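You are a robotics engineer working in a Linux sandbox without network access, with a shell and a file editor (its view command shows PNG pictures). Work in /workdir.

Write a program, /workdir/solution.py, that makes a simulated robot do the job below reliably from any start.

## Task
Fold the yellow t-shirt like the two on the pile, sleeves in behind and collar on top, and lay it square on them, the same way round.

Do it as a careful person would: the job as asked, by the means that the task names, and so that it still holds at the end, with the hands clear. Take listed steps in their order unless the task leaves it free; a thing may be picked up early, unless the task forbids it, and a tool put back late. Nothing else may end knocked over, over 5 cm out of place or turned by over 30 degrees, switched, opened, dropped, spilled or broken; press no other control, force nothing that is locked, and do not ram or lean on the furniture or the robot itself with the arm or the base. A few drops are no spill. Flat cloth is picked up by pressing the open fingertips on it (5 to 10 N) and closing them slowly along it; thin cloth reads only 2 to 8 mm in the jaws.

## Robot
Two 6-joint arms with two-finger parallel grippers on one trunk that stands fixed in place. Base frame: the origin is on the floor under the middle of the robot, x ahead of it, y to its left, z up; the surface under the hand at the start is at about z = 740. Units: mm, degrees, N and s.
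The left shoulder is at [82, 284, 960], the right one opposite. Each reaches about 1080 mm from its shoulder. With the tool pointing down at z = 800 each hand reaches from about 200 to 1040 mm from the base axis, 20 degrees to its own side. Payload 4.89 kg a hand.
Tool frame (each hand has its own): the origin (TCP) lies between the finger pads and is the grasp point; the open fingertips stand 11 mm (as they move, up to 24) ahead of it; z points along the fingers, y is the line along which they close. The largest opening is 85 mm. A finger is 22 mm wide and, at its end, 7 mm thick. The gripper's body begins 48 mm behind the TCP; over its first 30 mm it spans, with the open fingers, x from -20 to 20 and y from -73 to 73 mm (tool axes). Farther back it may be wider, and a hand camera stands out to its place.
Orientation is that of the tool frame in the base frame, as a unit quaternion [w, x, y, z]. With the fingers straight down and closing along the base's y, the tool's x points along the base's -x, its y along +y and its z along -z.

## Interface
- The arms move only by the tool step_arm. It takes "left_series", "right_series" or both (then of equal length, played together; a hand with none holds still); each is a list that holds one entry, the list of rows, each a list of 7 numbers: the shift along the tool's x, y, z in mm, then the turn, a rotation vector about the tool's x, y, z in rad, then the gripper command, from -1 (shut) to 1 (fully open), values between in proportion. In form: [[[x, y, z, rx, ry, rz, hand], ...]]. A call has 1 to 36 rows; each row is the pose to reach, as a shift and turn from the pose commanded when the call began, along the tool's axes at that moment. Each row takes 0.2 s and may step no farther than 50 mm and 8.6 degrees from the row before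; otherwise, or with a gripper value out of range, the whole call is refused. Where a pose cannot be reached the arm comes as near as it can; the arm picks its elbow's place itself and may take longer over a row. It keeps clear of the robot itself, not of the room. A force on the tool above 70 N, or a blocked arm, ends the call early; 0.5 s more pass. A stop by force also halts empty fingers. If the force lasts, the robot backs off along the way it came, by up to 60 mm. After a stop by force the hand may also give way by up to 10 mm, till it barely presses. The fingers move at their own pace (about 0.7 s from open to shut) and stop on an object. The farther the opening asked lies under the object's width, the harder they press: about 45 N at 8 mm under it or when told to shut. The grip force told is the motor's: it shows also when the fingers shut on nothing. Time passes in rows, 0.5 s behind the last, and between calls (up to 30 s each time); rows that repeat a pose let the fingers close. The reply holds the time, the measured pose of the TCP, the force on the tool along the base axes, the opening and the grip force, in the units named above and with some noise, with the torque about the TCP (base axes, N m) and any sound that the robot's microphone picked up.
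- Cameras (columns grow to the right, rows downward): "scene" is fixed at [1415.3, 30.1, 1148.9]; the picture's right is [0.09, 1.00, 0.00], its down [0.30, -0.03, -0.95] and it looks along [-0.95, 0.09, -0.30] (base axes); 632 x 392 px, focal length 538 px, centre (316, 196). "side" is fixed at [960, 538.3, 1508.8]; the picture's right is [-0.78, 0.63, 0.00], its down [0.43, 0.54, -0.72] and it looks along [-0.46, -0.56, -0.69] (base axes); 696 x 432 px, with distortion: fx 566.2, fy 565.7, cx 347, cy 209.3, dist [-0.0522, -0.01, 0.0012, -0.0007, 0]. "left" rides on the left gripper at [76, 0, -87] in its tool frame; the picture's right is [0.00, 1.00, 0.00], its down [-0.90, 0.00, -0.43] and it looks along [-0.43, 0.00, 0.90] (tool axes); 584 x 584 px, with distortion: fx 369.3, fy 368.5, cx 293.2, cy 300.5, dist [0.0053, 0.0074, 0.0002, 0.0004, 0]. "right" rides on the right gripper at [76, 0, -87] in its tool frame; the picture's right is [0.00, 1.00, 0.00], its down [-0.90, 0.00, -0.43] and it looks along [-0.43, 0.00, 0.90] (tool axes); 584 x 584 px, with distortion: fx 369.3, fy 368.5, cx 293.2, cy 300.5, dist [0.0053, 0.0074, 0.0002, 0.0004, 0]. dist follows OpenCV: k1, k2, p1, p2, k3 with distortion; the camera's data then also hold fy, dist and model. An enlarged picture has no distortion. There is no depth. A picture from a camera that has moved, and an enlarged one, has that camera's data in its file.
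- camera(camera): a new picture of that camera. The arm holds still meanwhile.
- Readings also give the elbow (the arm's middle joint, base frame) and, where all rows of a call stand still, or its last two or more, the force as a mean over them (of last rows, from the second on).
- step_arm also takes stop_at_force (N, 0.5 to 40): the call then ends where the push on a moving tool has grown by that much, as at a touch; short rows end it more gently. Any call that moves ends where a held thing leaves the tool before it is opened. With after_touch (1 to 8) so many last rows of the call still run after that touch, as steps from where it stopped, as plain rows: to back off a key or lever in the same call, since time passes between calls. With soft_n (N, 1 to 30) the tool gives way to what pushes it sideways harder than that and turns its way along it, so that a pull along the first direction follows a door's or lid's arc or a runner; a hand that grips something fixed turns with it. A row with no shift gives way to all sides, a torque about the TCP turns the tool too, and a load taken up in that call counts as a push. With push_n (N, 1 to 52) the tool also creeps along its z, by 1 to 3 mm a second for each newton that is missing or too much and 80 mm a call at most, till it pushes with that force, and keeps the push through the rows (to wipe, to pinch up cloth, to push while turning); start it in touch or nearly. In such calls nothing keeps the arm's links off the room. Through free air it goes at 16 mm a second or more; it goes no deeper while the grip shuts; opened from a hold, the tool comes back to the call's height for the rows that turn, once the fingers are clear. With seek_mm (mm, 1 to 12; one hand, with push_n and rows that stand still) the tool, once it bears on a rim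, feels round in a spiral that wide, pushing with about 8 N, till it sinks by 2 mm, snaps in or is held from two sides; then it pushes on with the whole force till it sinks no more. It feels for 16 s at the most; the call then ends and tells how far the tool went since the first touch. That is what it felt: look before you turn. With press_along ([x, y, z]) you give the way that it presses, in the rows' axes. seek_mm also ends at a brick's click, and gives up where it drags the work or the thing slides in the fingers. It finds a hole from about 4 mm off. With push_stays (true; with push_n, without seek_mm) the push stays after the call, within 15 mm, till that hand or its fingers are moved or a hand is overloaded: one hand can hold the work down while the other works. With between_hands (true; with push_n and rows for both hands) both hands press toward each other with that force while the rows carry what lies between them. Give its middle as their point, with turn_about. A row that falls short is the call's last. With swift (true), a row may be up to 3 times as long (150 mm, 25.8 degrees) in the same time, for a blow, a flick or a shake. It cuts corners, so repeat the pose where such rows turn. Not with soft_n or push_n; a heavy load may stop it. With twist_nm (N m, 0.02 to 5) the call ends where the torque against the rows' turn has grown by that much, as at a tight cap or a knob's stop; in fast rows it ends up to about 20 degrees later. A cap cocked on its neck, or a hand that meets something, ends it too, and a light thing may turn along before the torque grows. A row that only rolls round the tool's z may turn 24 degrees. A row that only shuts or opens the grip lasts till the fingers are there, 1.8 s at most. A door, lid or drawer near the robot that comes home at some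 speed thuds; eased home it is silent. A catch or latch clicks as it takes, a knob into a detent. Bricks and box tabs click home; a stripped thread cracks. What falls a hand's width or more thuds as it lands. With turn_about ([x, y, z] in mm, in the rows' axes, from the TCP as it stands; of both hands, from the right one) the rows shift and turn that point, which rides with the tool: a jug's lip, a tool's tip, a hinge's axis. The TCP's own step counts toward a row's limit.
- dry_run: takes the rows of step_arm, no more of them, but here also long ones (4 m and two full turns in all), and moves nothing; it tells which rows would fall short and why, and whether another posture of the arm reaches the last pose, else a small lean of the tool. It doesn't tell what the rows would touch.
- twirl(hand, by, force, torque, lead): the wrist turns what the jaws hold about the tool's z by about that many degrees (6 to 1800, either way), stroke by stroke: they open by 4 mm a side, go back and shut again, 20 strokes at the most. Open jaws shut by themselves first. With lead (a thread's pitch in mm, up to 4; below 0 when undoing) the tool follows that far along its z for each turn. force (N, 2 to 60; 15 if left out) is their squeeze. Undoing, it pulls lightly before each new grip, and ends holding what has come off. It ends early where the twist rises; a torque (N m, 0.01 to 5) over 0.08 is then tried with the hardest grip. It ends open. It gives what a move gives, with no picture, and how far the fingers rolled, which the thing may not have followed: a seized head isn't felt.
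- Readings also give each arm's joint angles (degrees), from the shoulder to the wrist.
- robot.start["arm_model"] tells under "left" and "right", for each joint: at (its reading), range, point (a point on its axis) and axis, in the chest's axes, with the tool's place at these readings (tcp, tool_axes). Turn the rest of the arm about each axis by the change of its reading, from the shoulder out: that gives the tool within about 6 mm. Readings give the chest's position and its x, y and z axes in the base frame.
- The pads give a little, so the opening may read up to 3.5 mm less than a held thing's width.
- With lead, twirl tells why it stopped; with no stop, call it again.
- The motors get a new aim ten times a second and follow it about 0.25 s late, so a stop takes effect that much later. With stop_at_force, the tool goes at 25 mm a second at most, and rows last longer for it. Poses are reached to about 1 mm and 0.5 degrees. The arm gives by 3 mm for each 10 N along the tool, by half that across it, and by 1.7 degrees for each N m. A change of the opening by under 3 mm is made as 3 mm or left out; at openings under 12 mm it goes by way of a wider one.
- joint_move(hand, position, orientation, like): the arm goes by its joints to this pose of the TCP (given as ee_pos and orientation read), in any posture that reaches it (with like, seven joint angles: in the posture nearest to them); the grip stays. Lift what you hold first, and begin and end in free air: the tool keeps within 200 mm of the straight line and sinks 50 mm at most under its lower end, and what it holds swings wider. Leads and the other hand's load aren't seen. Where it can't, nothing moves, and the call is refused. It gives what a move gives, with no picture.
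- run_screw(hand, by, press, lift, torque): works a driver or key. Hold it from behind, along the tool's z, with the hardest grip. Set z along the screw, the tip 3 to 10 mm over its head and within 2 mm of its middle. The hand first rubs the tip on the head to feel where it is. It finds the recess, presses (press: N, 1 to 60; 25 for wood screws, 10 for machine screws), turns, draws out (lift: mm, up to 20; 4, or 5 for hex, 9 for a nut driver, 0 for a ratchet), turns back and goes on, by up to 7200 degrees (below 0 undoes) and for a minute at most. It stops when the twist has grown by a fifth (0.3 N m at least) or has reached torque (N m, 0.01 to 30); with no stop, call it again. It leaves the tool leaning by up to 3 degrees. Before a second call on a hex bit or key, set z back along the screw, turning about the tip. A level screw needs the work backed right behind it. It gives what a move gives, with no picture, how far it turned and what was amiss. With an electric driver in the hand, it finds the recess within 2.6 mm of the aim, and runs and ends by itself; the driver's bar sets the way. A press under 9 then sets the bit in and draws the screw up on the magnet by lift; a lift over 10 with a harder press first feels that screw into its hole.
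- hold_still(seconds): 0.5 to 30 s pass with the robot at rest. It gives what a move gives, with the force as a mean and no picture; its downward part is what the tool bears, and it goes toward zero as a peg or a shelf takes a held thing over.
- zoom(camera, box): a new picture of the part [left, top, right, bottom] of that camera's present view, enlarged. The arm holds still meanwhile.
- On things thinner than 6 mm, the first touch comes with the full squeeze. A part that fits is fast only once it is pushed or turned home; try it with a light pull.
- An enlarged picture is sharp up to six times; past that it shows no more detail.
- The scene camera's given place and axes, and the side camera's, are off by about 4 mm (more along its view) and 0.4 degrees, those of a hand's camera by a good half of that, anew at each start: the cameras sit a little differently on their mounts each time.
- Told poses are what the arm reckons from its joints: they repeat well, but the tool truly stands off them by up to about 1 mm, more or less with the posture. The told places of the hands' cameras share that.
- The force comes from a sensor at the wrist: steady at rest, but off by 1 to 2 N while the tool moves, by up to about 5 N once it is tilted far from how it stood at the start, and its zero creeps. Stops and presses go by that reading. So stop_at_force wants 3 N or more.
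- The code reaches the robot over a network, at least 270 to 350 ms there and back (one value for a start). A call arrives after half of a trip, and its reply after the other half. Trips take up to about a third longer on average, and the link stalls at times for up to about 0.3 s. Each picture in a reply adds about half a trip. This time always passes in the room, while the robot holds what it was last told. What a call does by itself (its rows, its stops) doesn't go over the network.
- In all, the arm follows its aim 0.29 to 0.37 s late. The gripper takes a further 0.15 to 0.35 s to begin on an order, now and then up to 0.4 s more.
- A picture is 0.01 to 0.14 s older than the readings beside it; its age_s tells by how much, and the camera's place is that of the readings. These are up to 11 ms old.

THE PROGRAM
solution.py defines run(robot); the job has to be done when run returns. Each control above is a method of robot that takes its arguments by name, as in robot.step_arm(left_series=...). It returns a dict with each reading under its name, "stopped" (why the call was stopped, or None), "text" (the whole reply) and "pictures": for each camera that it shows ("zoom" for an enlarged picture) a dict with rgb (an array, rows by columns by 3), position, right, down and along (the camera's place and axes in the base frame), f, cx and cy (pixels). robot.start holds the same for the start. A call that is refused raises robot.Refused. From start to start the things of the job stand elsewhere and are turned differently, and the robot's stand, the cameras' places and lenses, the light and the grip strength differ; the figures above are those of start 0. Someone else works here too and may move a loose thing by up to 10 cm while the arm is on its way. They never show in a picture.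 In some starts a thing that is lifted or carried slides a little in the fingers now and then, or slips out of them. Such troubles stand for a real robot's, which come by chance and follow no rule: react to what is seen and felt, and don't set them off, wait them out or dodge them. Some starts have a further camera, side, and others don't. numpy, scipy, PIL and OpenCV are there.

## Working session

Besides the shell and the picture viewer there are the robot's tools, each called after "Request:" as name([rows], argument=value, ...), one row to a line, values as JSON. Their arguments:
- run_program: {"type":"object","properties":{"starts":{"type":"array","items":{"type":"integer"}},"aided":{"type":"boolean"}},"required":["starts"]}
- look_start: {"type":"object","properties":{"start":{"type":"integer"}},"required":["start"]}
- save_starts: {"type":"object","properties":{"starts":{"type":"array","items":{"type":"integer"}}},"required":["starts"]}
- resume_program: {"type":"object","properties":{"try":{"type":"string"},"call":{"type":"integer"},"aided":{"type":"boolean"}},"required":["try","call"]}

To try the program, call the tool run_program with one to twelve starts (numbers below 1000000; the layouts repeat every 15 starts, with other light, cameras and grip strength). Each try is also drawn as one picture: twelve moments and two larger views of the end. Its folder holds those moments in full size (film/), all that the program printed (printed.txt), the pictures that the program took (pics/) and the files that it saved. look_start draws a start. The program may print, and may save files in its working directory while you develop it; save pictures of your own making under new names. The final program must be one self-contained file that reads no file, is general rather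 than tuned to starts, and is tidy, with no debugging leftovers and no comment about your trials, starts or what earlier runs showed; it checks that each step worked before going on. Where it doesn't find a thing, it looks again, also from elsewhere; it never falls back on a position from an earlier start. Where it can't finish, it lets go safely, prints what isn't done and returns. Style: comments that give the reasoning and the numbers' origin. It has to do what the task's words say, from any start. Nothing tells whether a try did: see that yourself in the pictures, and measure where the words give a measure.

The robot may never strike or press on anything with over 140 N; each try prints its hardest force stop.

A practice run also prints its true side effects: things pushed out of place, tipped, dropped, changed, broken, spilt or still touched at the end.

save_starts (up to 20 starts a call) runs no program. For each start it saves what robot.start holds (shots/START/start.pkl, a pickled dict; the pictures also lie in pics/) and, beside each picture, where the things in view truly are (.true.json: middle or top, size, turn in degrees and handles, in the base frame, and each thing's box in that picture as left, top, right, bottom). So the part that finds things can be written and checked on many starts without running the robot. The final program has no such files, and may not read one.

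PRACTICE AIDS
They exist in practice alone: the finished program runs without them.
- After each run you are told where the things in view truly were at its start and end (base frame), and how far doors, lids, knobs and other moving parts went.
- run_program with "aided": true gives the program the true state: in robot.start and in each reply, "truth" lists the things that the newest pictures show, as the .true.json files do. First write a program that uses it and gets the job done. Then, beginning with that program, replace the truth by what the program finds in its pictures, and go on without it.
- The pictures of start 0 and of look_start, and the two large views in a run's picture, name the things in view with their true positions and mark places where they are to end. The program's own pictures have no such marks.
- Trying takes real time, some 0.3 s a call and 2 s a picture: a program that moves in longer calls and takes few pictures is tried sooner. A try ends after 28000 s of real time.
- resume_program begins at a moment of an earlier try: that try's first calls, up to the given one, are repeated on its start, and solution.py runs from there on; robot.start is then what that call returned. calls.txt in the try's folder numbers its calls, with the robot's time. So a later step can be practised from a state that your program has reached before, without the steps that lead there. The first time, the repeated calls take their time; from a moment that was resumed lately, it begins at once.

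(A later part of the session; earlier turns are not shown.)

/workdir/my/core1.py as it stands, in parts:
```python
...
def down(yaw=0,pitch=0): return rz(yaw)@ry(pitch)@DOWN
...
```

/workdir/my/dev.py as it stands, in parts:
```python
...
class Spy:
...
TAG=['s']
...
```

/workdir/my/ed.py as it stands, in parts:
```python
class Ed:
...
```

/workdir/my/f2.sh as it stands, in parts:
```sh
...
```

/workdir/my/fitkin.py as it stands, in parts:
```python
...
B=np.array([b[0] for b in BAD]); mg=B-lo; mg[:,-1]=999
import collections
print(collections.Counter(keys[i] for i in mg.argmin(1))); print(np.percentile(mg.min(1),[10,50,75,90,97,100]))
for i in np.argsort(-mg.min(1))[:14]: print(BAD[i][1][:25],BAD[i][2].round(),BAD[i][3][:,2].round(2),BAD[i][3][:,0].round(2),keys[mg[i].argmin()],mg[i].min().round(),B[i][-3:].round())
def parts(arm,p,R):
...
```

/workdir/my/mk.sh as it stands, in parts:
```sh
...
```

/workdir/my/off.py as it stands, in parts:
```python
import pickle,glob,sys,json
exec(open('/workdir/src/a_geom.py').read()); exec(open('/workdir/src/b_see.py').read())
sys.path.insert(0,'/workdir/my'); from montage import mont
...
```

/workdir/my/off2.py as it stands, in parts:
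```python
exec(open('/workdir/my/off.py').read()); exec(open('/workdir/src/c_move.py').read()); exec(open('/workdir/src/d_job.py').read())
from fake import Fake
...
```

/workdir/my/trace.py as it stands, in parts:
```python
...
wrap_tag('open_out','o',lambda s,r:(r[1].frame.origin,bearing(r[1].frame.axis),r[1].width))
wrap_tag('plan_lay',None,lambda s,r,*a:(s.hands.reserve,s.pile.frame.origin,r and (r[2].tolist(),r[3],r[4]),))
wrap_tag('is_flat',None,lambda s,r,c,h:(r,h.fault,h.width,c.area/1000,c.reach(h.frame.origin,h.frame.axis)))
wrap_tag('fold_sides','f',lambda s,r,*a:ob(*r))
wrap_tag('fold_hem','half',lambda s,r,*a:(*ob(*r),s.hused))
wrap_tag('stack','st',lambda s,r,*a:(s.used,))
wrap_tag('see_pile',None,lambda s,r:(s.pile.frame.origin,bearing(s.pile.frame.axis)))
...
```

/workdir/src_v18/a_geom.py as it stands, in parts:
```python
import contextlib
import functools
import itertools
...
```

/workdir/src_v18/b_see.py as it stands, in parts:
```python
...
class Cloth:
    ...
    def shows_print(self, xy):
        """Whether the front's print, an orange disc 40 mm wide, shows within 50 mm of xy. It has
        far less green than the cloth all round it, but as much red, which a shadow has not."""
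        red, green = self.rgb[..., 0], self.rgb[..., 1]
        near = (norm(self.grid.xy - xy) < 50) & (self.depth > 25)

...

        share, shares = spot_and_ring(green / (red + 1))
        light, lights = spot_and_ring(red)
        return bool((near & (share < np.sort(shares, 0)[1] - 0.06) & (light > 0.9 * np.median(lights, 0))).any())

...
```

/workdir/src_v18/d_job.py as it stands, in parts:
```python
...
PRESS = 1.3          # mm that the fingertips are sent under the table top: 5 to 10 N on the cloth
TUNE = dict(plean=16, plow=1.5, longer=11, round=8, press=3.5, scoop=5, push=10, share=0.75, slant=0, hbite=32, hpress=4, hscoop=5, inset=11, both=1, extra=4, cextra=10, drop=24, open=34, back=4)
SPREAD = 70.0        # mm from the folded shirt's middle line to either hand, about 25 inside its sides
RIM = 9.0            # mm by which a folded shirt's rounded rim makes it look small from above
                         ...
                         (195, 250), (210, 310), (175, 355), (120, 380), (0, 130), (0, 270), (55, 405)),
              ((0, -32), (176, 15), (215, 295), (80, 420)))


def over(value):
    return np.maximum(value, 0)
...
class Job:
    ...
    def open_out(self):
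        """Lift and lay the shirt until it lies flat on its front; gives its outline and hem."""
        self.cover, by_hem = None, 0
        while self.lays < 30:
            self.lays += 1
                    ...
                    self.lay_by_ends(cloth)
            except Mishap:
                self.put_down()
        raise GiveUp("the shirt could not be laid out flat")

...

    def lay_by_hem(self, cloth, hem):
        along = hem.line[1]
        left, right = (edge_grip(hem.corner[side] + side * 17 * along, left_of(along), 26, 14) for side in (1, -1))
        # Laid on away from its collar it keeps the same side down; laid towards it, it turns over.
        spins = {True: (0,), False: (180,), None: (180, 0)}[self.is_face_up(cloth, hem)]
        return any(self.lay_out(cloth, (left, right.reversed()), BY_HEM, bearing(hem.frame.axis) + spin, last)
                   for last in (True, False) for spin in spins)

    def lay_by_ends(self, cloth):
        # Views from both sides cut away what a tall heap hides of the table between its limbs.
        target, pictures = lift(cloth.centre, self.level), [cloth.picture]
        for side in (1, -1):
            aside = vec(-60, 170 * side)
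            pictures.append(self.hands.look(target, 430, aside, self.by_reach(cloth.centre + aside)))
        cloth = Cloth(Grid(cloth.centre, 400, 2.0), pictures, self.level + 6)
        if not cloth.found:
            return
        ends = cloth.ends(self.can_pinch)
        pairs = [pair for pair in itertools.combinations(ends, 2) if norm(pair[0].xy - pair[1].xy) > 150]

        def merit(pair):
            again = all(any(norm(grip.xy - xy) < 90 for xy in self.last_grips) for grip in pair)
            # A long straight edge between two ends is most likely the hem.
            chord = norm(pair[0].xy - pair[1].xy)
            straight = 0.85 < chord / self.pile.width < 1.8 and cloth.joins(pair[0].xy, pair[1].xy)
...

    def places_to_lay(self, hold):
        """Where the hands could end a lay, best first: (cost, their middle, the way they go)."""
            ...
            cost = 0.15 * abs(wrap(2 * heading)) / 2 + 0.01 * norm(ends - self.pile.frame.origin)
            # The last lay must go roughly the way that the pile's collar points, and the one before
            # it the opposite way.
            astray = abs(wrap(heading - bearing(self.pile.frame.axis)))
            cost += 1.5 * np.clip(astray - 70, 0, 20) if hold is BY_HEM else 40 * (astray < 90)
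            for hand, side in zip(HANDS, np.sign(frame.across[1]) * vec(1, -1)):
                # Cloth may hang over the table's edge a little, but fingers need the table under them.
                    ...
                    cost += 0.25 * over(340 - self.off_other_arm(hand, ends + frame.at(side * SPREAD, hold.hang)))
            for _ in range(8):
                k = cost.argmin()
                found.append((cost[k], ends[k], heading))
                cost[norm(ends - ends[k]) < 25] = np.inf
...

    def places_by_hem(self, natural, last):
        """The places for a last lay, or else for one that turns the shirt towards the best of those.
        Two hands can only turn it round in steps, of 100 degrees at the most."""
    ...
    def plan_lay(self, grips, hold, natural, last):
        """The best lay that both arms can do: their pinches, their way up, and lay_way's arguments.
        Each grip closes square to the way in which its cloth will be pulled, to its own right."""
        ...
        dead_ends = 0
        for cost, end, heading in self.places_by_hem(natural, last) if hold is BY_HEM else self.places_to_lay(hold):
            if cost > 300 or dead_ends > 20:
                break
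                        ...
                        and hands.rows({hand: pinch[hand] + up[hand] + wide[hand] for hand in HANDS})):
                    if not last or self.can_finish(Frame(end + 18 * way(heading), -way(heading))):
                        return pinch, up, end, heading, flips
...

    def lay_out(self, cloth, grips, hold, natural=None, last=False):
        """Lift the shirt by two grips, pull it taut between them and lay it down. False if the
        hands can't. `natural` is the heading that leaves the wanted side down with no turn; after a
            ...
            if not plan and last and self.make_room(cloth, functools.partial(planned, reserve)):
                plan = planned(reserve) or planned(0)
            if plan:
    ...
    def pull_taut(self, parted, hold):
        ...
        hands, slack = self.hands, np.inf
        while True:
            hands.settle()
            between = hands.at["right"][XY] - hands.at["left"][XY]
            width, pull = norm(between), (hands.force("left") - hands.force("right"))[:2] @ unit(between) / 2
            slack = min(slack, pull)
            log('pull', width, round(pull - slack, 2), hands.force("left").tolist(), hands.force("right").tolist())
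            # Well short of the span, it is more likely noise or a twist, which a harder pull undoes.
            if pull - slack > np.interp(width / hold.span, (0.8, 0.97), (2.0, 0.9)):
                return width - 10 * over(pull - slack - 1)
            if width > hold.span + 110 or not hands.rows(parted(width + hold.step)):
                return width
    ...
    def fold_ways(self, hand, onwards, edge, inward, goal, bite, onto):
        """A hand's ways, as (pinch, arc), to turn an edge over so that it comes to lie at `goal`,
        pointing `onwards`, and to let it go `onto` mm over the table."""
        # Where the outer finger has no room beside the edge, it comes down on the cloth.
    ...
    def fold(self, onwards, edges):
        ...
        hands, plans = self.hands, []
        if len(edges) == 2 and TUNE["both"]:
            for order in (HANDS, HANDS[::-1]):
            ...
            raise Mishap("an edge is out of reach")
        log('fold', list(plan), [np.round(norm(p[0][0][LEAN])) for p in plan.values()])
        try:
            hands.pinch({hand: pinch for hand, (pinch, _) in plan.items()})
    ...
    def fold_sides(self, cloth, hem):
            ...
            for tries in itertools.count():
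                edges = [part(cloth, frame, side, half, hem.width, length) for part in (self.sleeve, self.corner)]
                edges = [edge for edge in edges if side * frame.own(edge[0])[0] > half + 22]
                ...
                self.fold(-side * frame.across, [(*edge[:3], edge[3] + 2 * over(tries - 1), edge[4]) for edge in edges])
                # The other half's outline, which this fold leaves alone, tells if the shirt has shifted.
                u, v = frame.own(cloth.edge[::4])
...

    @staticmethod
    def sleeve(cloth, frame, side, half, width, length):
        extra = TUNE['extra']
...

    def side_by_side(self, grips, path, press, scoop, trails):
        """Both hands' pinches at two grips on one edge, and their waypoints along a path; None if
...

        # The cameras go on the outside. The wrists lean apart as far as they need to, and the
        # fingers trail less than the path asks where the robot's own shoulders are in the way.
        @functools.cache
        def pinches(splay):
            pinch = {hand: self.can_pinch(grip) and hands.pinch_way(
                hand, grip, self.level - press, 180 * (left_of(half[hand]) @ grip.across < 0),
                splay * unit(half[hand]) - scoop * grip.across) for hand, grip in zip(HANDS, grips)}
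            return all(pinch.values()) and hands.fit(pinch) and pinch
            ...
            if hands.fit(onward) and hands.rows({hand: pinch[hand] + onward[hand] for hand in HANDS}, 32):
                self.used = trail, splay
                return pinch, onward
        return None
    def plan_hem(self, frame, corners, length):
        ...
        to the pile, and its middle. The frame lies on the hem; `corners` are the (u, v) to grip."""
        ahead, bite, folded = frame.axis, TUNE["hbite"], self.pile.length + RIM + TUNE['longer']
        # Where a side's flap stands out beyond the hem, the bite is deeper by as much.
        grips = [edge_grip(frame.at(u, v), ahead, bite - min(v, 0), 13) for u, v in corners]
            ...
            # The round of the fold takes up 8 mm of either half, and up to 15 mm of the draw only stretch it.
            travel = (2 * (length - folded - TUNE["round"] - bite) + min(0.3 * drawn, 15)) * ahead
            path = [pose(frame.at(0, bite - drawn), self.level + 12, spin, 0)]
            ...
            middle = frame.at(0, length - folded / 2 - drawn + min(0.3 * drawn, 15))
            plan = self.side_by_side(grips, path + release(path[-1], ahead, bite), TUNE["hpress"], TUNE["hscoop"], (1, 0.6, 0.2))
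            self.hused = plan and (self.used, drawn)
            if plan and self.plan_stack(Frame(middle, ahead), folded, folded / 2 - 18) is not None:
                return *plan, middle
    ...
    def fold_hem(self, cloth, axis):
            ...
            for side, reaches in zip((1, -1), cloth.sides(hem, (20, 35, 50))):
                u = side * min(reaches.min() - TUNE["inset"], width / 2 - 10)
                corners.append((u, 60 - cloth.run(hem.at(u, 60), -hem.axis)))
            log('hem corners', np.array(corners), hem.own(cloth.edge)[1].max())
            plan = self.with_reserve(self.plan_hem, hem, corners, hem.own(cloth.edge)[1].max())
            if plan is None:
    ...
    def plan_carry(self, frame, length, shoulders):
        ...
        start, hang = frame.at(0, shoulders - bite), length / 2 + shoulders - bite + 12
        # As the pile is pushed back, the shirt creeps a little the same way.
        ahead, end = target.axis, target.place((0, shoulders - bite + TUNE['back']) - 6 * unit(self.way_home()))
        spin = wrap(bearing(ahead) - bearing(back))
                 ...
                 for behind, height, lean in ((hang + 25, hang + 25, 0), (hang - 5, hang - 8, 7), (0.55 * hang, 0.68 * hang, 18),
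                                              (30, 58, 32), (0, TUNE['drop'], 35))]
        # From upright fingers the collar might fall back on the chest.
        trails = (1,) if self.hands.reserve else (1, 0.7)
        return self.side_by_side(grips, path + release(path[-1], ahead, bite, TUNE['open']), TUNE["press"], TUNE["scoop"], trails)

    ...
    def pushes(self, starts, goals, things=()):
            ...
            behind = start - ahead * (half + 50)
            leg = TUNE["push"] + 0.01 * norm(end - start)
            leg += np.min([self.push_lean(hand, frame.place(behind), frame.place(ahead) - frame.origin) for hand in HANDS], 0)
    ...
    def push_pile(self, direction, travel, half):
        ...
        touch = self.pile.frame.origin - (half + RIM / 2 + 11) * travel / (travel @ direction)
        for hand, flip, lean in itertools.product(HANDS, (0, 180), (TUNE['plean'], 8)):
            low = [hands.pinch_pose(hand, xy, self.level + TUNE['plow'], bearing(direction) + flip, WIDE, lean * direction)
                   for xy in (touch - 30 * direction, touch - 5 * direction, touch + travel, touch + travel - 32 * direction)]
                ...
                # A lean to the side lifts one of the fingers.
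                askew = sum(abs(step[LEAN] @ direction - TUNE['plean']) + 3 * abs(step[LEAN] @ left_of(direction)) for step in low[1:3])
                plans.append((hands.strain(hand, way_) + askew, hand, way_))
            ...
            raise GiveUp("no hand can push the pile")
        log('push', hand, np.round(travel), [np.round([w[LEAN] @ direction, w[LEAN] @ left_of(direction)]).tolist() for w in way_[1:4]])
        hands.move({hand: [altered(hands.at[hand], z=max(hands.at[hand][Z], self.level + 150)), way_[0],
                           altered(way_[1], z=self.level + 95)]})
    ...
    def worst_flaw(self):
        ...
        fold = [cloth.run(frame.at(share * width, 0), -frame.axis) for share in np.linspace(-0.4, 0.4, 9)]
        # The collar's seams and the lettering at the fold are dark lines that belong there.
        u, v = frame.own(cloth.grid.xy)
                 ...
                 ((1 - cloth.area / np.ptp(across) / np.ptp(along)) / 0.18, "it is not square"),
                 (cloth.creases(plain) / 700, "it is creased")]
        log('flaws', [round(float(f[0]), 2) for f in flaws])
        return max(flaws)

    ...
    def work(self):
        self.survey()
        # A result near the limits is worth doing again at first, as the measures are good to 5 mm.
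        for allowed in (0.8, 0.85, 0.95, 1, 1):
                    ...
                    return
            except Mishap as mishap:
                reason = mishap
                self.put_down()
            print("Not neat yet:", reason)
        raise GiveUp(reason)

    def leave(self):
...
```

View /workdir/my/v.png

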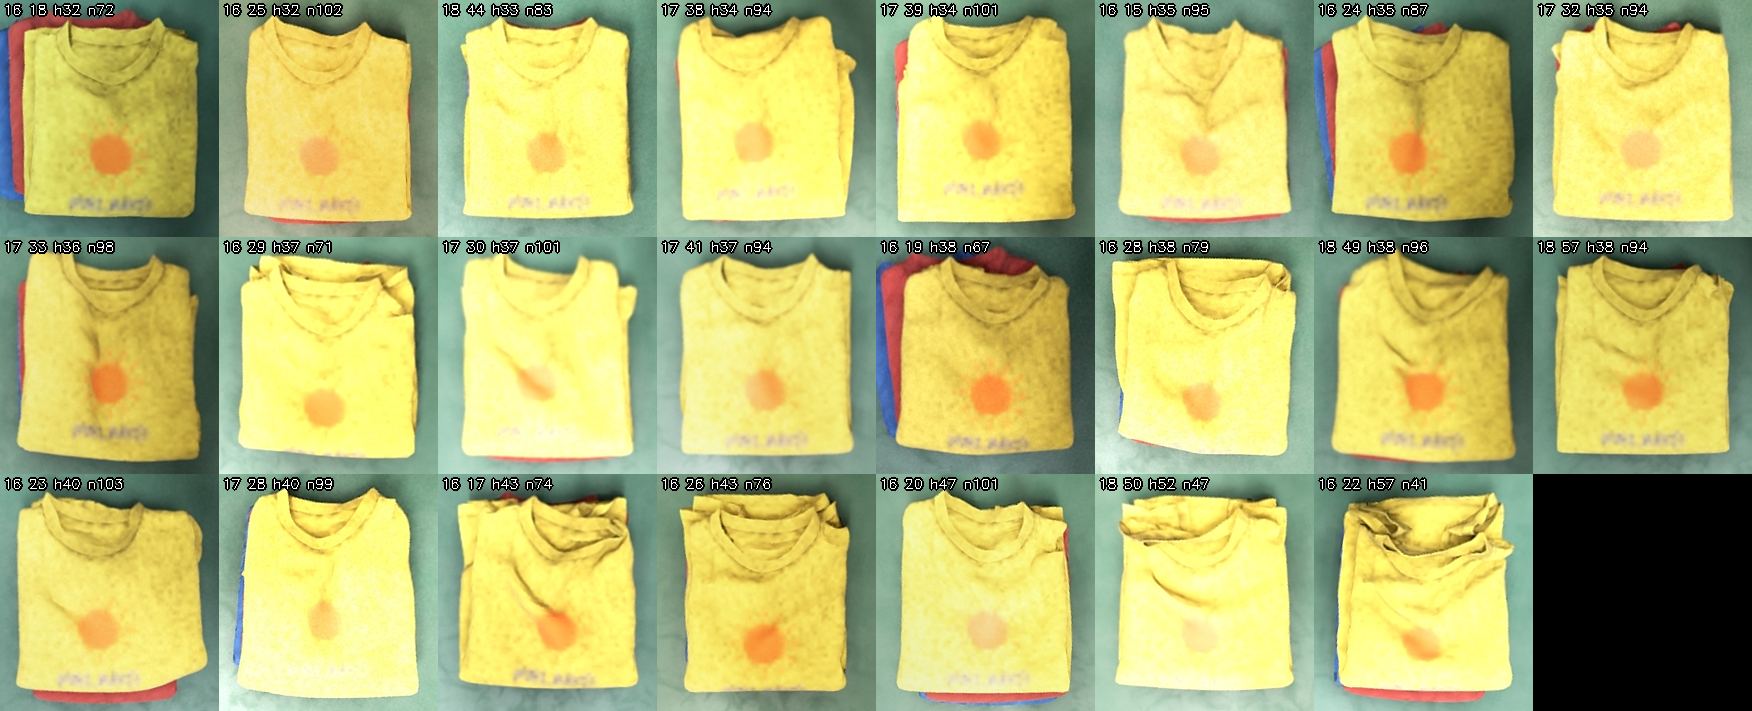

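```bash
cd /workdir; cat my/ed.py; cp -r src src_v19; cat > /tmp/e.py <<'EOF'
import sys; sys.path.insert(0,'/workdir/my'); from ed import Ed
e=Ed('/workdir/src/b_see.py')
e.rep('''        """Whether the front's print, an orange disc 40 mm wide, shows within 50 mm of xy. It has
        far less green than the cloth all round it, but as much red, which a shadow has not."""
        red, green = self.rgb[..., 0], self.rgb[..., 1]
''','''        """Whether the front's print, an orange disc 40 mm wide, shows within 50 mm of xy. Its hue is
        redder than that of the cloth all round it, by 0.12 even in glare, where a fold makes 0.03
        at the most; and it has as much red as the cloth, which a shadow has not."""
        red, green, blue = np.moveaxis(self.rgb, -1, 0)
''')
e.rep('''        share, shares = spot_and_ring(green / (red + 1))
''','''        hue, hues = spot_and_ring((red - green) / (np.maximum(red - blue, 0) + 20))
''')
e.rep('''(share < np.sort(shares, 0)[1] - 0.06)''','''(hue > np.sort(hues, 0)[-2] + 0.065)''')
e.save()
e=Ed('/workdir/src/d_job.py')
e.rep('''              ((0, -32), (176, 15), (215, 295), (80, 420)))
''','''              ((0, -32), (176, 15), (215, 295), (80, 420)))
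BY_SIDE = Hold(340, 11, 360, ((0, -15), (110, -15), (190, -15), (215, 80), (215, 200), (0, 130), (60, 310), (185, 300)),
               ((185, 15), (185, 290)))
''')
e.between('''        self.cover, by_hem = None, 0
''','''            except Mishap:
                self.put_down()
        raise GiveUp("the shirt could not be laid out flat")''','''        self.cover, rounds = None, 0
        while self.lays < 32:
            self.lays += 1
            try:
                cloth = self.see_shirt()
                # A t-shirt is about 1.7 times as wide open as folded.
                hem = find_hem(cloth, 1.35 * self.pile.width, 1.95 * self.pile.width)
                if hem and self.is_flat(cloth, hem) and not self.is_face_up(cloth, hem) and self.can_finish(hem.frame):
                    return cloth, hem
                if self.pile.distance(cloth.centre) < 0:
                    self.take_off_pile()
                elif rounds == 5:
                    # Three would do at the most, so the lays go round in a circle: begin afresh.
                    rounds = 0
                    self.drag(cloth, cloth.ends(self.can_pinch))
                elif hem and (self.lay_by_hem(cloth, hem) or self.lay_by_side(cloth, hem)):
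                    rounds += 1
                else:
                    self.lay_by_ends(cloth)
''')
e.between('''    def lay_by_hem(self, cloth, hem):
''','''    def lay_by_ends(self, cloth):''','''    def lay_by_hem(self, cloth, hem):
        """The last lay, which leaves the shirt flat where it can be folded. False if the hands can't."""
        along = hem.line[1]
        left, right = (edge_grip(hem.corner[side] + side * 17 * along, left_of(along), 26, 14) for side in (1, -1))
        # Laid on away from its collar it keeps the same side down; laid towards it, it turns over.
        spins = {True: (0,), False: (180,), None: (180, 0)}[self.is_face_up(cloth, hem)]
        return any(self.lay_out(cloth, (left, right.reversed()), BY_HEM, bearing(hem.frame.axis) + spin) for spin in spins)

    def lay_by_side(self, cloth, hem):
        """Two hands can't swing the shirt half round at once. Held by a shoulder and the corner under
        it, it can be turned part of the way, and over if need be, so that the last lay does the rest."""
        frame, face_up, choices = hem.frame, self.is_face_up(cloth, hem), []
        heights = 22, 0.86 * cloth.reach(frame.origin, frame.axis)
        for side, reaches in zip((1, -1), cloth.sides(frame, heights)):
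            inward = -side * frame.across
            corner, shoulder = (edge_grip(frame.at(side * u, v), inward, 26, 14) for u, v in zip(reaches, heights))
            natural = bearing(inward if face_up else -inward)
            aim = BY_SIDE, natural, bearing(-frame.axis) - natural
            grips = (corner.reversed(), shoulder) if side > 0 else (corner, shoulder.reversed())
            choices += [(cost, grips, aim) for cost, _, _ in self.places_turning(*aim)[:1]]
        return face_up is not None and any(self.lay_out(cloth, grips, *aim)
                                           for _, grips, aim in sorted(choices, key=lambda choice: choice[0]))

''')
e.between('''    def places_by_hem(self, natural, last):
''','''        """The best lay that both arms can do''','''    def places_turning(self, hold, natural, hem_aside):
        """The places for a last lay, or for one that leaves the hem pointing nearly the way that the
        best of those goes. Two hands can swing the shirt round by 100 degrees at the most."""
        places = [place for place in self.places_to_lay(BY_HEM) if way(place[2]) @ self.pile.frame.axis > 0]
        if hold is BY_SIDE:
            places = [place for place in self.places_to_lay(hold) if abs(wrap(place[2] + hem_aside - places[0][2])) <= 60]
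        return sorted(((cost + 0.5 * over(abs(wrap(heading - natural)) - 55), end, heading)
                       for cost, end, heading in places if abs(wrap(heading - natural)) <= 100), key=lambda place: place[0])

    def plan_lay(self, grips, hold, natural, hem_aside):
''')
e.rep('''        for cost, end, heading in self.places_by_hem(natural, last) if hold is BY_HEM else self.places_to_lay(hold):
''','''        for cost, end, heading in self.places_to_lay(hold) if natural is None else self.places_turning(hold, natural, hem_aside):
''')
e.rep('''                    if not last or self.can_finish(''','''                    if hold is not BY_HEM or self.can_finish(''')
e.between('''    def lay_out(self, cloth, grips, hold, natural=None, last=False):
''','''                plan = planned(reserve) or planned(0)''','''    def lay_out(self, cloth, grips, hold, natural=None, hem_aside=0):
        """Lift the shirt by two grips, pull it taut between them and lay it down. False if the
        hands can't. `natural` is the heading that leaves the wanted side down with no swing, and
        the hem then lies `hem_aside` degrees to the left of the heading."""
        def planned(reserve):
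            with self.hands.keeping(reserve):
                return self.plan_lay(grips, hold, natural, hem_aside)

        if not all(map(self.can_pinch, grips)) or hold is BY_HEM and not self.places_turning(hold, natural, hem_aside):
            return False
        for reserve in (20, 10, 0):
            plan = planned(reserve)
            if not plan and hold is BY_HEM and self.make_room(cloth, functools.partial(planned, reserve)):
''')
e.rep('''            cost += 1.5 * np.clip(astray - 70, 0, 20) if hold is BY_HEM else 40 * (astray < 90)
''','''            cost += {BY_HEM: 1.5 * np.clip(astray - 70, 0, 20), BY_ENDS: 40 * (astray < 90), BY_SIDE: 0}[hold]
''')
e.rep('''            # The last lay must go roughly the way that the pile's collar points, and the one before
            # it the opposite way.
''','''            # The last lay must go roughly the way that the pile's collar points. One by the sleeves
            # goes the opposite way, to leave the hem ready for it.
''')
e.rep('''            log('pull', width, round(pull - slack, 2), hands.force("left").tolist(), hands.force("right").tolist())
''','')
e.rep('''        if len(edges) == 2 and TUNE["both"]:''','''        if len(edges) == 2:''')
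e.rep('''        log('fold', list(plan), [np.round(norm(p[0][0][LEAN])) for p in plan.values()])
''','')
e.between('''                edges = [part(cloth, frame, side, half, hem.width, length)''','''                # The other half's outline''','''                edges = self.sleeve(cloth, frame, side, half, length), self.corner(cloth, frame, side, half, hem.width)
                # Where one hand has to do, they take turns, as each holds the other down.
                edges = [edge for edge in edges[::(-1) ** tries] if side * frame.own(edge.xy)[0] > half + 22]
                if not edges:
                    break
                if tries == 6:
                    raise Mishap("a side does not stay folded")
                self.fold(-side * frame.across, [edge._replace(bite=edge.bite + 2 * over(tries - 1)) for edge in edges])
''')
e.between('''    @staticmethod
    def sleeve(''','''    def side_by_side(''','''    def sleeve(self, cloth, frame, side, half, length):
        """The sleeve's end: near its top corner, or lower down if that lies at the table's edge."""
        v = length * vec(0.75, 0.67)
        out = cloth.sides(frame, v)[int(side < 0)]
        spots = frame.at(side * out, v)
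        top, lower = self.room.read(self.table, spots)
        k = int(top < 15 < lower and out[1] > half + 22)
        # It goes to its mirror image in the fold's line.
        return Edge(spots[k], -side * frame.across, frame.at(side * (2 * half - out[k]), v[k]), 22, 21)

    @staticmethod
    def corner(cloth, frame, side, half, width):
        """The side seam 30 mm above the hem. It goes 11 mm past its mirror image, as it springs back."""
        u, v = frame.own(cloth.edge)
        k = np.argmax(side * u - 0.8 * v)
        low, spot, high = cloth.edge[(k - side * np.array([5, 15, 29])) % len(u)]
        return Edge(spot, side * left_of(unit(low - high)), frame.at(side * (2 * half - width / 2 - 11), 35), 18, 17)

''')
e.rep('''def over(value):''','''# An edge to turn over: a spot on it, the way into the cloth, where the spot is to go, the mm that
# the pinch takes, and how high over the table it is let go.
Edge = collections.namedtuple("Edge", "xy inward goal bite onto")


def over(value):''')
e.rep('''        """A hand's ways, as (pinch, arc), to turn an edge over so that it comes to lie at `goal`,
        pointing `onwards`, and to let it go `onto` mm over the table."""''','''        """A hand's ways, as (pinch, arc), to turn an Edge over so that it comes to lie pointing `onwards`."""''')
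e.rep('''                self.used = trail, splay
''','')
e.rep('''        ahead, bite, folded = frame.axis, TUNE["hbite"], self.pile.length + RIM + TUNE['longer']
''','''        # The shirt is folded 11 mm longer than the pile: laying it down there takes as much off again.
        ahead, bite, folded = frame.axis, 32, self.pile.length + RIM + 11
''')
e.rep('''TUNE["round"]''','8')
e.rep('''TUNE["hpress"], TUNE["hscoop"], (1, 0.6, 0.2))
            self.hused = plan and (self.used, drawn)
''','''(1, 0.6, 0.2))
''')
e.rep('''TUNE["inset"]''','11')
e.rep('''            log('hem corners', np.array(corners), hem.own(cloth.edge)[1].max())
''','')
e.rep('''        # As the pile is pushed back, the shirt creeps a little the same way.
        ahead, end = target.axis, target.place((0, shoulders - bite + TUNE['back'])''','''        # It slips back by 4 mm as it is let go. As the pile is pushed home, it creeps 6 mm that way.
        ahead, end = target.axis, target.place((0, shoulders - bite + 4)''')
e.rep('''TUNE['drop']''','24')
e.rep('''TUNE['open']), TUNE["press"], TUNE["scoop"], trails)''','''34), trails)''')
e.rep('''    def side_by_side(self, grips, path, press, scoop, trails):''','''    def side_by_side(self, grips, path, trails):''')
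e.rep('''        # The cameras go on the outside. The wrists lean apart as far as they need to, and the
        # fingers trail less than the path asks where the robot's own shoulders are in the way.
''','''        # To get under all layers, the fingers press 2.5 mm deeper than for one, and lean by 5 degrees.
        # The cameras go on the outside. The wrists lean apart as far as they need to, and the
        # fingers trail less than the path asks where the robot's own shoulders are in the way.
''')
e.rep('''hand, grip, self.level - press, 180 *''','''hand, grip, self.level - PRESS - 2.5, 180 *''')
e.rep('''- scoop * grip.across)''','''- 5 * grip.across)''')
e.rep('''TUNE["push"] + 0.01''','''10 + 0.01''')
e.rep('''(TUNE['plean'], 8)''','''(16, 8)''')
e.rep('''TUNE['plow']''','1.5')
e.rep('''- TUNE['plean'])''','''- 16)''')
e.between('''        log('push', hand''','''        hands.move({hand: [altered(hands.at[hand], z=max''','')
e.between('''TUNE = dict(''','''SPREAD = ''','')
e.rep('''        log('flaws', [round(float(f[0]), 2) for f in flaws])
''','')
e.rep('''        # The collar's seams and the lettering''','''        # A collar that lies flat at the edge makes a notch in the outline, some 12 mm deep.
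        left, middle, right = ([cloth.run(frame.at(u + shift, 0), frame.axis) for shift in range(-20, 21, 10)] for u in (50, 0, -50))
        notch = min(max(left), max(right)) - min(middle)
        # The collar's seams and the lettering''')
e.rep('''                 (cloth.creases(plain) / 700, "it is creased")]''','''                 (1 - over(notch) / 8, "its collar has fallen back"),
                 (cloth.creases(plain) / 550, "it is creased")]''')
e.between('''        # A result near the limits is worth''','''            except Mishap as mishap:''','''        while True:
            try:
                self.stack(*self.fold_hem(*self.fold_sides(*self.open_out())))
                self.return_pile()
                flaw, reason = self.worst_flaw()
                # The measures are good to 5 mm, so a result near the limits is worth doing again
                # as long as the shirt has been easy to open out.
                if flaw <= min(0.78 + 0.02 * self.lays, 1):
                    return
''')
e.rep('''            print("Not neat yet:", reason)
        raise GiveUp(reason)
''','''            if self.lays > 26:
                raise GiveUp(reason)
            print("Not neat yet:", reason)
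''')
e.save()
e=Ed('/workdir/src/a_geom.py'); e.rep('import contextlib\n','import collections\nimport contextlib\n'); e.save()
EOF
python /tmp/e.py; grep -n "TUNE\|log(" src/*.py; python -m pyflakes <(cat src/*.py) 2>&1 | head; sed -n '/def open_out/,/def is_flat/p' src/d_job.py
```

```text
class Ed:
    def __init__(s,p): s.p='/workdir/'+p; s.s=open(s.p).read()
    def rep(s,a,b):
        assert s.s.count(a)==1,(s.s.count(a),a); s.s=s.s.replace(a,b)
    def between(s,a,b,new):
        i=s.s.index(a); j=s.s.index(b,i); s.s=s.s[:i]+new+s.s[j:]
    def save(s): open(s.p,'w').write(s.s)
src/b_see.py:270:        light = np.log(cv2.GaussianBlur(self.rgb[..., 0], (0, 0), 1.5 / self.grid.cell) + 1)
src/d_job.py:6:TUNE = dict(plean=16, plow=1.5, longer=11, round=8, press=3.5, scoop=5, push=10, share=0.75, slant=0, hbite=32, hpress=4, hscoop=5, inset=11, both=1, extra=4, cextra=10, drop=24, open=34, back=4)
src/d_job.py:427:            log('pull', width, round(pull - slack, 2), hands.force("left").tolist(), hands.force("right").tolist())
src/d_job.py:516:        if len(edges) == 2 and TUNE["both"]:
src/d_job.py:529:        log('fold', list(plan), [np.round(norm(p[0][0][LEAN])) for p in plan.values()])
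src/d_job.py:560:        extra = TUNE['extra']
src/d_job.py:561:        v = TUNE['share'] * length
src/d_job.py:563:        goal = frame.at(side * (2 * (half - extra) - out + 9), v + TUNE['slant'])
src/d_job.py:568:        extra = TUNE['cextra']
src/d_job.py:608:        ahead, bite, folded = frame.axis, TUNE["hbite"], self.pile.length + RIM + TUNE['longer']
src/d_job.py:618:            travel = (2 * (length - folded - TUNE["round"] - bite) + min(0.3 * drawn, 15)) * ahead
src/d_job.py:623:            plan = self.side_by_side(grips, path + release(path[-1], ahead, bite), TUNE["hpress"], TUNE["hscoop"], (1, 0.6, 0.2))
src/d_job.py:655:                u = side * min(reaches.min() - TUNE["inset"], width / 2 - 10)
src/d_job.py:657:            log('hem corners', np.array(corners), hem.own(cloth.edge)[1].max())
src/d_job.py:687:        ahead, end = target.axis, target.place((0, shoulders - bite + TUNE['back']) - 6 * unit(self.way_home()))
src/d_job.py:694:                                              (30, 58, 32), (0, TUNE['drop'], 35))]
src/d_job.py:697:        return self.side_by_side(grips, path + release(path[-1], ahead, bite, TUNE['open']), TUNE["press"], TUNE["scoop"], trails)
src/d_job.py:751:            leg = TUNE["push"] + 0.01 * norm(end - start)
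src/d_job.py:777:        for hand, flip, lean in itertools.product(HANDS, (0, 180), (TUNE['plean'], 8)):
src/d_job.py:778:            low = [hands.pinch_pose(hand, xy, self.level + TUNE['plow'], bearing(direction) + flip, WIDE, lean * direction)
src/d_job.py:783:                askew = sum(abs(step[LEAN] @ direction - TUNE['plean']) + 3 * abs(step[LEAN] @ left_of(direction)) for step in low[1:3])
src/d_job.py:788:        log('push', hand, np.round(travel), [np.round([w[LEAN] @ direction, w[LEAN] @ left_of(direction)]).tolist() for w in way_[1:4]])
src/d_job.py:874:        log('flaws', [round(float(f[0]), 2) for f in flaws])
python3.13: No module named pyflakes
    def open_out(self):
        """Lift and lay the shirt until it lies flat on its front; gives its outline and hem."""
        self.cover, by_hem = None, 0
        while self.lays < 30:
            self.lays += 1
            try:
                cloth = self.see_shirt()
                # A t-shirt is about 1.7 times as wide open as folded.
                hem = find_hem(cloth, 1.35 * self.pile.width, 1.95 * self.pile.width)
                if hem and self.is_flat(cloth, hem) and not self.is_face_up(cloth, hem) and self.can_finish(hem.frame):
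                    return cloth, hem
                if self.pile.distance(cloth.centre) < 0:
                    self.take_off_pile()
                elif hem and by_hem < 6 and self.lay_by_hem(cloth, hem):
                    by_hem += 1
                else:
                    by_hem = 0
                    self.lay_by_ends(cloth)
            except Mishap:
                self.put_down()
        raise GiveUp("the shirt could not be laid out flat")

    def is_flat(self, cloth, hem):Traceback (most recent call last):
  File "/tmp/e.py", line 2, in <module>
    e=Ed('/workdir/src/b_see.py')
  File "/workdir/my/ed.py", line 2, in __init__
    def __init__(s,p): s.p='/workdir/'+p; s.s=open(s.p).read()
                                              ~~~~^^^^^
FileNotFoundError: [Errno 2] No such file or directory: '/workdir//workdir/src/b_see.py'
```

```bash
cd /workdir; sed -i "s#Ed('/workdir/#Ed('#" /tmp/e.py; python /tmp/e.py; grep -n "TUNE\|log(" src/*.py
python - <<'EOF'
import re
s=open('/workdir/my/trace.py').read()
s=s.replace("(*ob(*r),s.hused))","(*ob(*r),))").replace("wrap_tag('stack','st',lambda s,r,*a:(s.used,))","wrap_tag('stack','st',lambda s,r,*a:())")
s=s.replace("wrap_tag('plan_lay',None,lambda s,r,*a:(s.hands.reserve,","wrap_tag('is_face_up',None,lambda s,r,c,h:(r,bearing(h.frame.axis)))\nwrap_tag('push_pile',None,lambda s,r,d,t,h:(np.round(t),))\nwrap_tag('fold',None,lambda s,r,o,e:([np.round(x.xy).tolist() for x in e],))\nwrap_tag('plan_lay',None,lambda s,r,*a:({BY_HEM:'H',BY_ENDS:'E',BY_SIDE:'S'}[a[1]],s.hands.reserve,")
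open('/workdir/my/trace.py','w').write(s)
s=open('/workdir/my/f2.sh').read().replace("^push ","^push_pile").replace("^flaws\\|","^fault\\|").replace("s/plan_lay \\([0-9]*\\) \\[[^]]*\\]/L\\1/; s/push \\(.\\)[a-z]* \\(\\[[^]]*\\]\\).*/P\\1\\2/; s/^flaws.*/ok/","s/plan_lay \\(.\\) \\([0-9]*\\) \\[[^]]*\\]/\\1\\2/; s/push_pile /P/; s/^fault.*/ok/")
open('/workdir/my/f2.sh','w').write(s)
EOF
my/mk.sh e0; my/f2.sh 0,2,3,4,5,7 8,9,10,11,12,13,14
```

```text
src/b_see.py:270:        light = np.log(cv2.GaussianBlur(self.rgb[..., 0], (0, 0), 1.5 / self.grid.cell) + 1)

start 0 sim 198 cpu 11.4 E20 ([340, -210], 190, (0, 0)) H20 ([680, 100], 50, (0, 0)) stack ok 
start 2 sim 238 cpu 11.7 E20 ([290, -300], 170, (0, 0)) H20 ([630, -80], 40, (0, 0)) P[60, -0] P[-0, 200] stack P[-60, -200] ok 
start 3 sim 249 cpu 9.8 E20 ([330, -400], 180, (0, 0)) H20 ([740, -190], 45, (0, 0)) P[75, 29] P[-108, 280] stack P[30, -303] ok 
start 4 sim 253 cpu 11.3 E20 ([320, -440], 170, (0, 0)) H20 ([730, -220], 40, (0, 0)) P[60, 2] P[-13, 360] stack P[-47, -362] ok 
start 5 sim 229 cpu 10.3 E20 ([320, -370], 180, (0, 180)) H20 ([630, 40], 50, (0, 0)) P[8, 83] stack P[-9, -82] ok 
start 7 sim 206 cpu 8.5 E20 ([400, -290], 170, (180, 0)) H20 ([620, -240], -40, (0, 0)) stack ok 
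start 8 sim 256 cpu 11.4 E20 ([320, -380], 180, (0, 0)) H20 ([710, -180], 40, (0, 0)) P[77, 290] P[-58, 15] stack P[-23, -304] ok 
start 9 sim 255 cpu 15.8 E20 ([350, -420], 170, (0, 0)) H20 ([730, -250], 35, (0, 0)) P[20, 0] P[0, 360] stack P[-20, -360] ok 
start 10 sim 208 cpu 19.3 E20 None E10 ([280, -200], 170, (0, 0)) H20 ([640, 10], 40, (0, 0)) stack ok 
start 11 sim 199 cpu 8.7 E20 ([290, -170], 170, (0, 0)) H20 ([620, 20], 40, (0, 0)) stack ok 
start 12 sim 265 cpu 12.3 E20 ([320, -350], 180, (0, 0)) H20 ([670, -120], 45, (0, 0)) P[-98, -219] P[-274, 122] stack P[98, 219] P[273, -122] ok 
start 13 sim 203 cpu 8.5 E20 ([330, -270], 190, (0, 0)) H20 ([610, -260], -45, (0, 0)) stack ok 
start 14 sim 204 cpu 8.8 E20 ([430, -140], 210, (0, 0)) H20 ([650, 10], 40, (0, 0)) stack ok 
```

```bash
cd /workdir; cat > my/d28.py <<'EOF'
exec(open('/workdir/my/off2.py').read()); import fake,time
FIN={0:(680,100,50),1:(810,-370,15),2:(630,-80,40),3:(740,-190,45),4:(730,-220,40),5:(630,40,50),7:(620,-240,-40),8:(710,-180,40),9:(730,-250,35),10:(640,10,40),11:(620,20,40),12:(670,-120,45),13:(610,-260,-45),14:(650,10,40)}
NEAR={0:(340,-210,190),2:(290,-300,170),3:(330,-400,180),4:(320,-440,170),5:(320,-370,180),7:(400,-290,170),8:(320,-380,180),9:(350,-420,170),10:(300,-200,170),11:(300,-170,170),12:(320,-350,180),13:(330,-270,190),14:(330,-200,190),1:(350,-560,175)}
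class Got(Exception): pass
for L in map(int,sys.argv[1].split(',')):
    job=mkjob(L); R=job.hands.robot; R.nolay=1; pl=Job.plan_lay; rec=[]
    def spy(*a):
        r=pl(job,*a); rec.append((r,a,job.hands.reserve,job.pile.frame.origin)); return r
    job.plan_lay=spy
    def stop(w): raise Got()
    job.hands.pinch=stop; job.slide_pile=lambda s:(_ for _ in()).throw(Got('room',s))
    for name,(x,y,h),face in (('far/up',FIN[L],True),('near/down',NEAR[L],False)):
        F=Frame(vec(x,y)+15*way(h),-way(h)); out=[]; t0=time.time()
        for step in range(3):
            R.poly=np.array([F.at(u,v) for v,u in fake.FLAT]); job.shirt_at=F.at(0,200); c=job.see_shirt(); hem=find_hem(c,250,350); job.is_face_up=lambda c,h:face
            try:
                job.lay_by_hem(c,hem) or job.lay_by_side(c,hem); out.append('NONE'); break
            except Got as g:
                r,(grips,hold,nat,aside),res,_=rec[-1]; out.append(('H' if hold is BY_HEM else 'S')+f'{res} {r[2].astype(int).tolist()} {r[3]} spin {round(wrap(r[3]-nat))} {g.args or ""}')
                if hold is BY_HEM: break
                hd=way(r[3]+aside); F=Frame(r[2]-140*way(r[3])+195*hd,-hd); face=False
        print(L,name,out,round(time.time()-t0),flush=True)
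EOF
(timeout 560 python my/d28.py 0,1,2,3,4,5,7 > /tmp/o1 2>&1 & timeout 560 python my/d28.py 8,9,10,11,12,13,14 > /tmp/o2 2>&1; wait); cat /tmp/o1 /tmp/o2 | cut -c1-170
```

```text
0 far/up ['S20 [660, -190] 0 spin 40 ', 'H20 [680, 100] 50 spin -40 '] 20
0 near/down ['S20 [660, -210] 10 spin -90 ', 'H20 [680, 100] 50 spin -50 '] 8
1 far/up ['NONE'] 2
1 near/down ['NONE'] 6
2 far/up ['S20 [570, -330] 0 spin 50 ', 'H20 [630, -80] 40 spin -50 '] 21
2 near/down ['S20 [570, -300] 5 spin -75 ', 'H20 [630, -80] 40 spin -55 '] 8
3 far/up ['S20 [700, -390] 0 spin 45 ', 'H20 [740, -190] 45 spin -45 '] 14
3 near/down ['S20 [690, -400] 10 spin -80 ', 'H20 [740, -190] 45 spin -55 '] 7
4 far/up ['S20 [650, -440] 0 spin 50 ', 'H20 [730, -220] 40 spin -50 '] 15
4 near/down ['S10 [650, -440] 0 spin -80 ', 'H20 [730, -220] 40 spin -50 '] 11
5 far/up ['S20 [620, -340] 5 spin 45 ', 'H20 [630, 40] 50 spin -45 '] 26
5 near/down ['S20 [610, -250] 15 spin -75 ', 'H20 [630, 40] 50 spin -55 '] 7
7 far/up ['S20 [680, -280] 0 spin -50 ', 'S20 [680, -280] 0 spin 0 ', 'S20 [680, -280] 0 spin 0 '] 40
7 near/down ['S20 [400, -260] 170 spin 90 ', 'S20 [680, -280] 0 spin 10 ', 'S20 [680, -280] 0 spin 0 '] 35
8 far/up ['S20 [640, -400] 0 spin 50 ', 'H20 [710, -180] 40 spin -50 '] 15
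8 near/down ['S20 [640, -400] 0 spin -90 ', 'H20 [710, -180] 40 spin -50 '] 7
9 far/up ['S20 [670, -450] 0 spin 55 ', 'H20 [730, -250] 35 spin -55 '] 17
9 near/down ['S20 [670, -450] 0 spin -80 ', 'H20 [730, -250] 35 spin -55 '] 11
10 far/up ['S20 [610, -340] 5 spin 55 ', 'H20 [630, 20] 45 spin -50 '] 21
10 near/down ['S20 [610, -340] 5 spin -75 ', 'H20 [630, 20] 45 spin -50 '] 9
11 far/up ['S20 [590, -300] 5 spin 55 ', 'H20 [620, 20] 40 spin -55 '] 20
11 near/down ['S20 [580, -270] 10 spin -70 ', 'H20 [620, 20] 40 spin -60 '] 7
12 far/up ['S20 [630, -410] 0 spin 45 ', 'H20 [670, -120] 45 spin -45 '] 25
12 near/down ['S20 [630, -410] 0 spin -90 ', 'H20 [670, -120] 45 spin -45 '] 7
13 far/up ['S20 [730, -320] 0 spin -45 ', 'S20 [730, -310] 0 spin 0 ', 'S20 [730, -310] 0 spin 0 '] 49
13 near/down ['S20 [400, -260] 170 spin 70 ', 'S20 [730, -310] 0 spin 10 ', 'S20 [730, -320] 0 spin 0 '] 40
14 far/up ['S20 [610, -320] 5 spin 55 ', 'H20 [650, 10] 40 spin -55 '] 19
14 near/down ['S20 [620, -320] 10 spin -90 ', 'H20 [650, 10] 40 spin -60 '] 7
```

```bash
cd /workdir; cat > /tmp/e.py <<'EOF'
import sys; sys.path.insert(0,'/workdir/my'); from ed import Ed
e=Ed('src/d_job.py')
e.rep('''    def places_to_lay(self, hold):''','''    def places_to_lay(self, hold, hem_aside=0):''')
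e.rep('''for place in self.places_to_lay(hold) if abs(wrap(place[2] + hem_aside - places[0][2])) <= 60]''','''for place in self.places_to_lay(hold, hem_aside)
                      if abs(wrap(place[2] + hem_aside - places[0][2])) <= 60]''')
e.rep('''            for _ in range(8):
                k = cost.argmin()
                found''','''                if hold is BY_SIDE:
                    # Either hand may have to take either corner of the hem.
                    for corner in np.array([(-185 * np.sign(wrap(hem_aside)), v) for v in (15, 290)]):
                        cost += 2 * lean(self.low, hand, *corner) + over(280 - self.off_other_arm(hand, ends + frame.at(*corner)))
            for _ in range(8):
                k = cost.argmin()
                found''')
e.save()
EOF
python /tmp/e.py; (timeout 560 python my/d28.py 7,0,4,2 > /tmp/o1 2>&1 & timeout 560 python my/d28.py 13,9,12,5 > /tmp/o2 2>&1; wait); cat /tmp/o1 /tmp/o2 | cut -c1-170
```

```text
7 far/up ['S20 [600, -80] 10 spin -40 ', 'H20 [620, -240] -40 spin 40 '] 16
7 near/down ['S20 [300, 60] 170 spin 90 ', 'H20 [620, -240] -40 spin 60 '] 12
0 far/up ['S20 [660, -190] 0 spin 40 ', 'H20 [680, 100] 50 spin -40 '] 22
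0 near/down ['S20 [660, -210] 10 spin -90 ', 'H20 [680, 100] 50 spin -50 '] 8
4 far/up ['S20 [650, -440] 0 spin 50 ', 'H20 [730, -220] 40 spin -50 '] 15
4 near/down ['S10 [650, -440] 0 spin -80 ', 'H20 [730, -220] 40 spin -50 '] 11
2 far/up ['S20 [570, -330] 0 spin 50 ', 'H20 [630, -80] 40 spin -50 '] 21
2 near/down ['S20 [570, -330] 0 spin -80 ', 'H20 [630, -80] 40 spin -50 '] 9
13 far/up ['S20 [580, 20] 0 spin -45 ', 'H20 [610, -260] -45 spin 45 '] 25
13 near/down ['S20 [280, 0] 180 spin 80 ', 'H20 [610, -260] -45 spin 45 '] 12
9 far/up ['S20 [670, -440] 0 spin 55 ', 'H20 [730, -250] 35 spin -55 '] 19
9 near/down ['S20 [670, -440] 0 spin -80 ', 'H20 [730, -250] 35 spin -55 '] 11
12 far/up ['S20 [630, -410] 0 spin 45 ', 'H20 [670, -120] 45 spin -45 '] 25
12 near/down ['S20 [630, -410] 0 spin -90 ', 'H20 [670, -120] 45 spin -45 '] 8
5 far/up ['S20 [620, -340] 5 spin 45 ', 'H20 [630, 40] 50 spin -45 '] 27
5 near/down ['S20 [610, -250] 15 spin -75 ', 'H20 [630, 40] 50 spin -55 '] 8
```

```bash
cd /workdir; cat > my/e21.py <<'EOF'
TURN={0,4,7}; SID=[0]; INV=[0]
_ifu=Job.is_face_up
def ifu(s,c,h):
    r=_ifu(s,c,h)
    return (not r) if INV[0] and r is not None else r
Job.is_face_up=ifu
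_oo=Job.open_out
def oo(s):
    if SID[0]<0: return _oo(s)
    rng=np.random.default_rng(SID[0]); k=0
    while True:
        if SID[0] in TURN and k<2: INV[0]=1-k
        else:
            INV[0]=0; TAG[0]='o'; c=s.see_shirt(); P=c.grid.xy[c.depth>18]
            try: s.drag(c,[Grip(P[rng.integers(len(P))],way(rng.uniform(0,180)),50) for _ in range(10)])
            except Mishap: s.put_down()
        s.lays=0; _oo(s); log('OPENED',s.lays,'t',s.hands.robot.t); k+=1
Job.open_out=oo
def run(robot):
    p=np.array(robot.start['pictures']['scene']['position'])
    SID[0]=sid=next((v for k,v in IDS.items() if np.linalg.norm(np.array(k)-p)<3),-1); log('start',sid)
    try: _run(Spy(robot,560))
    except TimeUp: log('time up')
    except Exception: log(traceback.format_exc())
EOF
my/mk.sh e21; timeout 100 python my/fake.py 0 2>&1 | grep -v "^t=\|^pic" | cut -c1-120 | head -14
```

```text
== start 0 sim 302 cpu 16.4
start 0
survey [839.3, -185.9] -3.2 189.4 229.7 782.0 740.0
plan_lay E 20 [839.3, -185.9] ([340.0, -210.0], 190, (0, 0))
is_flat False 0.5 316.1 98.0 289.0
is_face_up None -168.9
plan_lay H 20 [839.3, -185.9] ([680.0, 100.0], 50, (0, 0))
is_flat True 0.3 311.3 134.1 398.0
is_face_up False -131.0
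is_face_up False -131.0
is_face_up False -131.0
plan_lay S 20 [839.3, -185.9] ([330.0, -210.0], 190, (0, 0))
plan_lay E 20 [839.3, -185.9] ([340.0, -210.0], 190, (0, 0))
plan_lay E 20 [839.3, -185.9] ([340.0, -210.0], 190, (0, 0))
```

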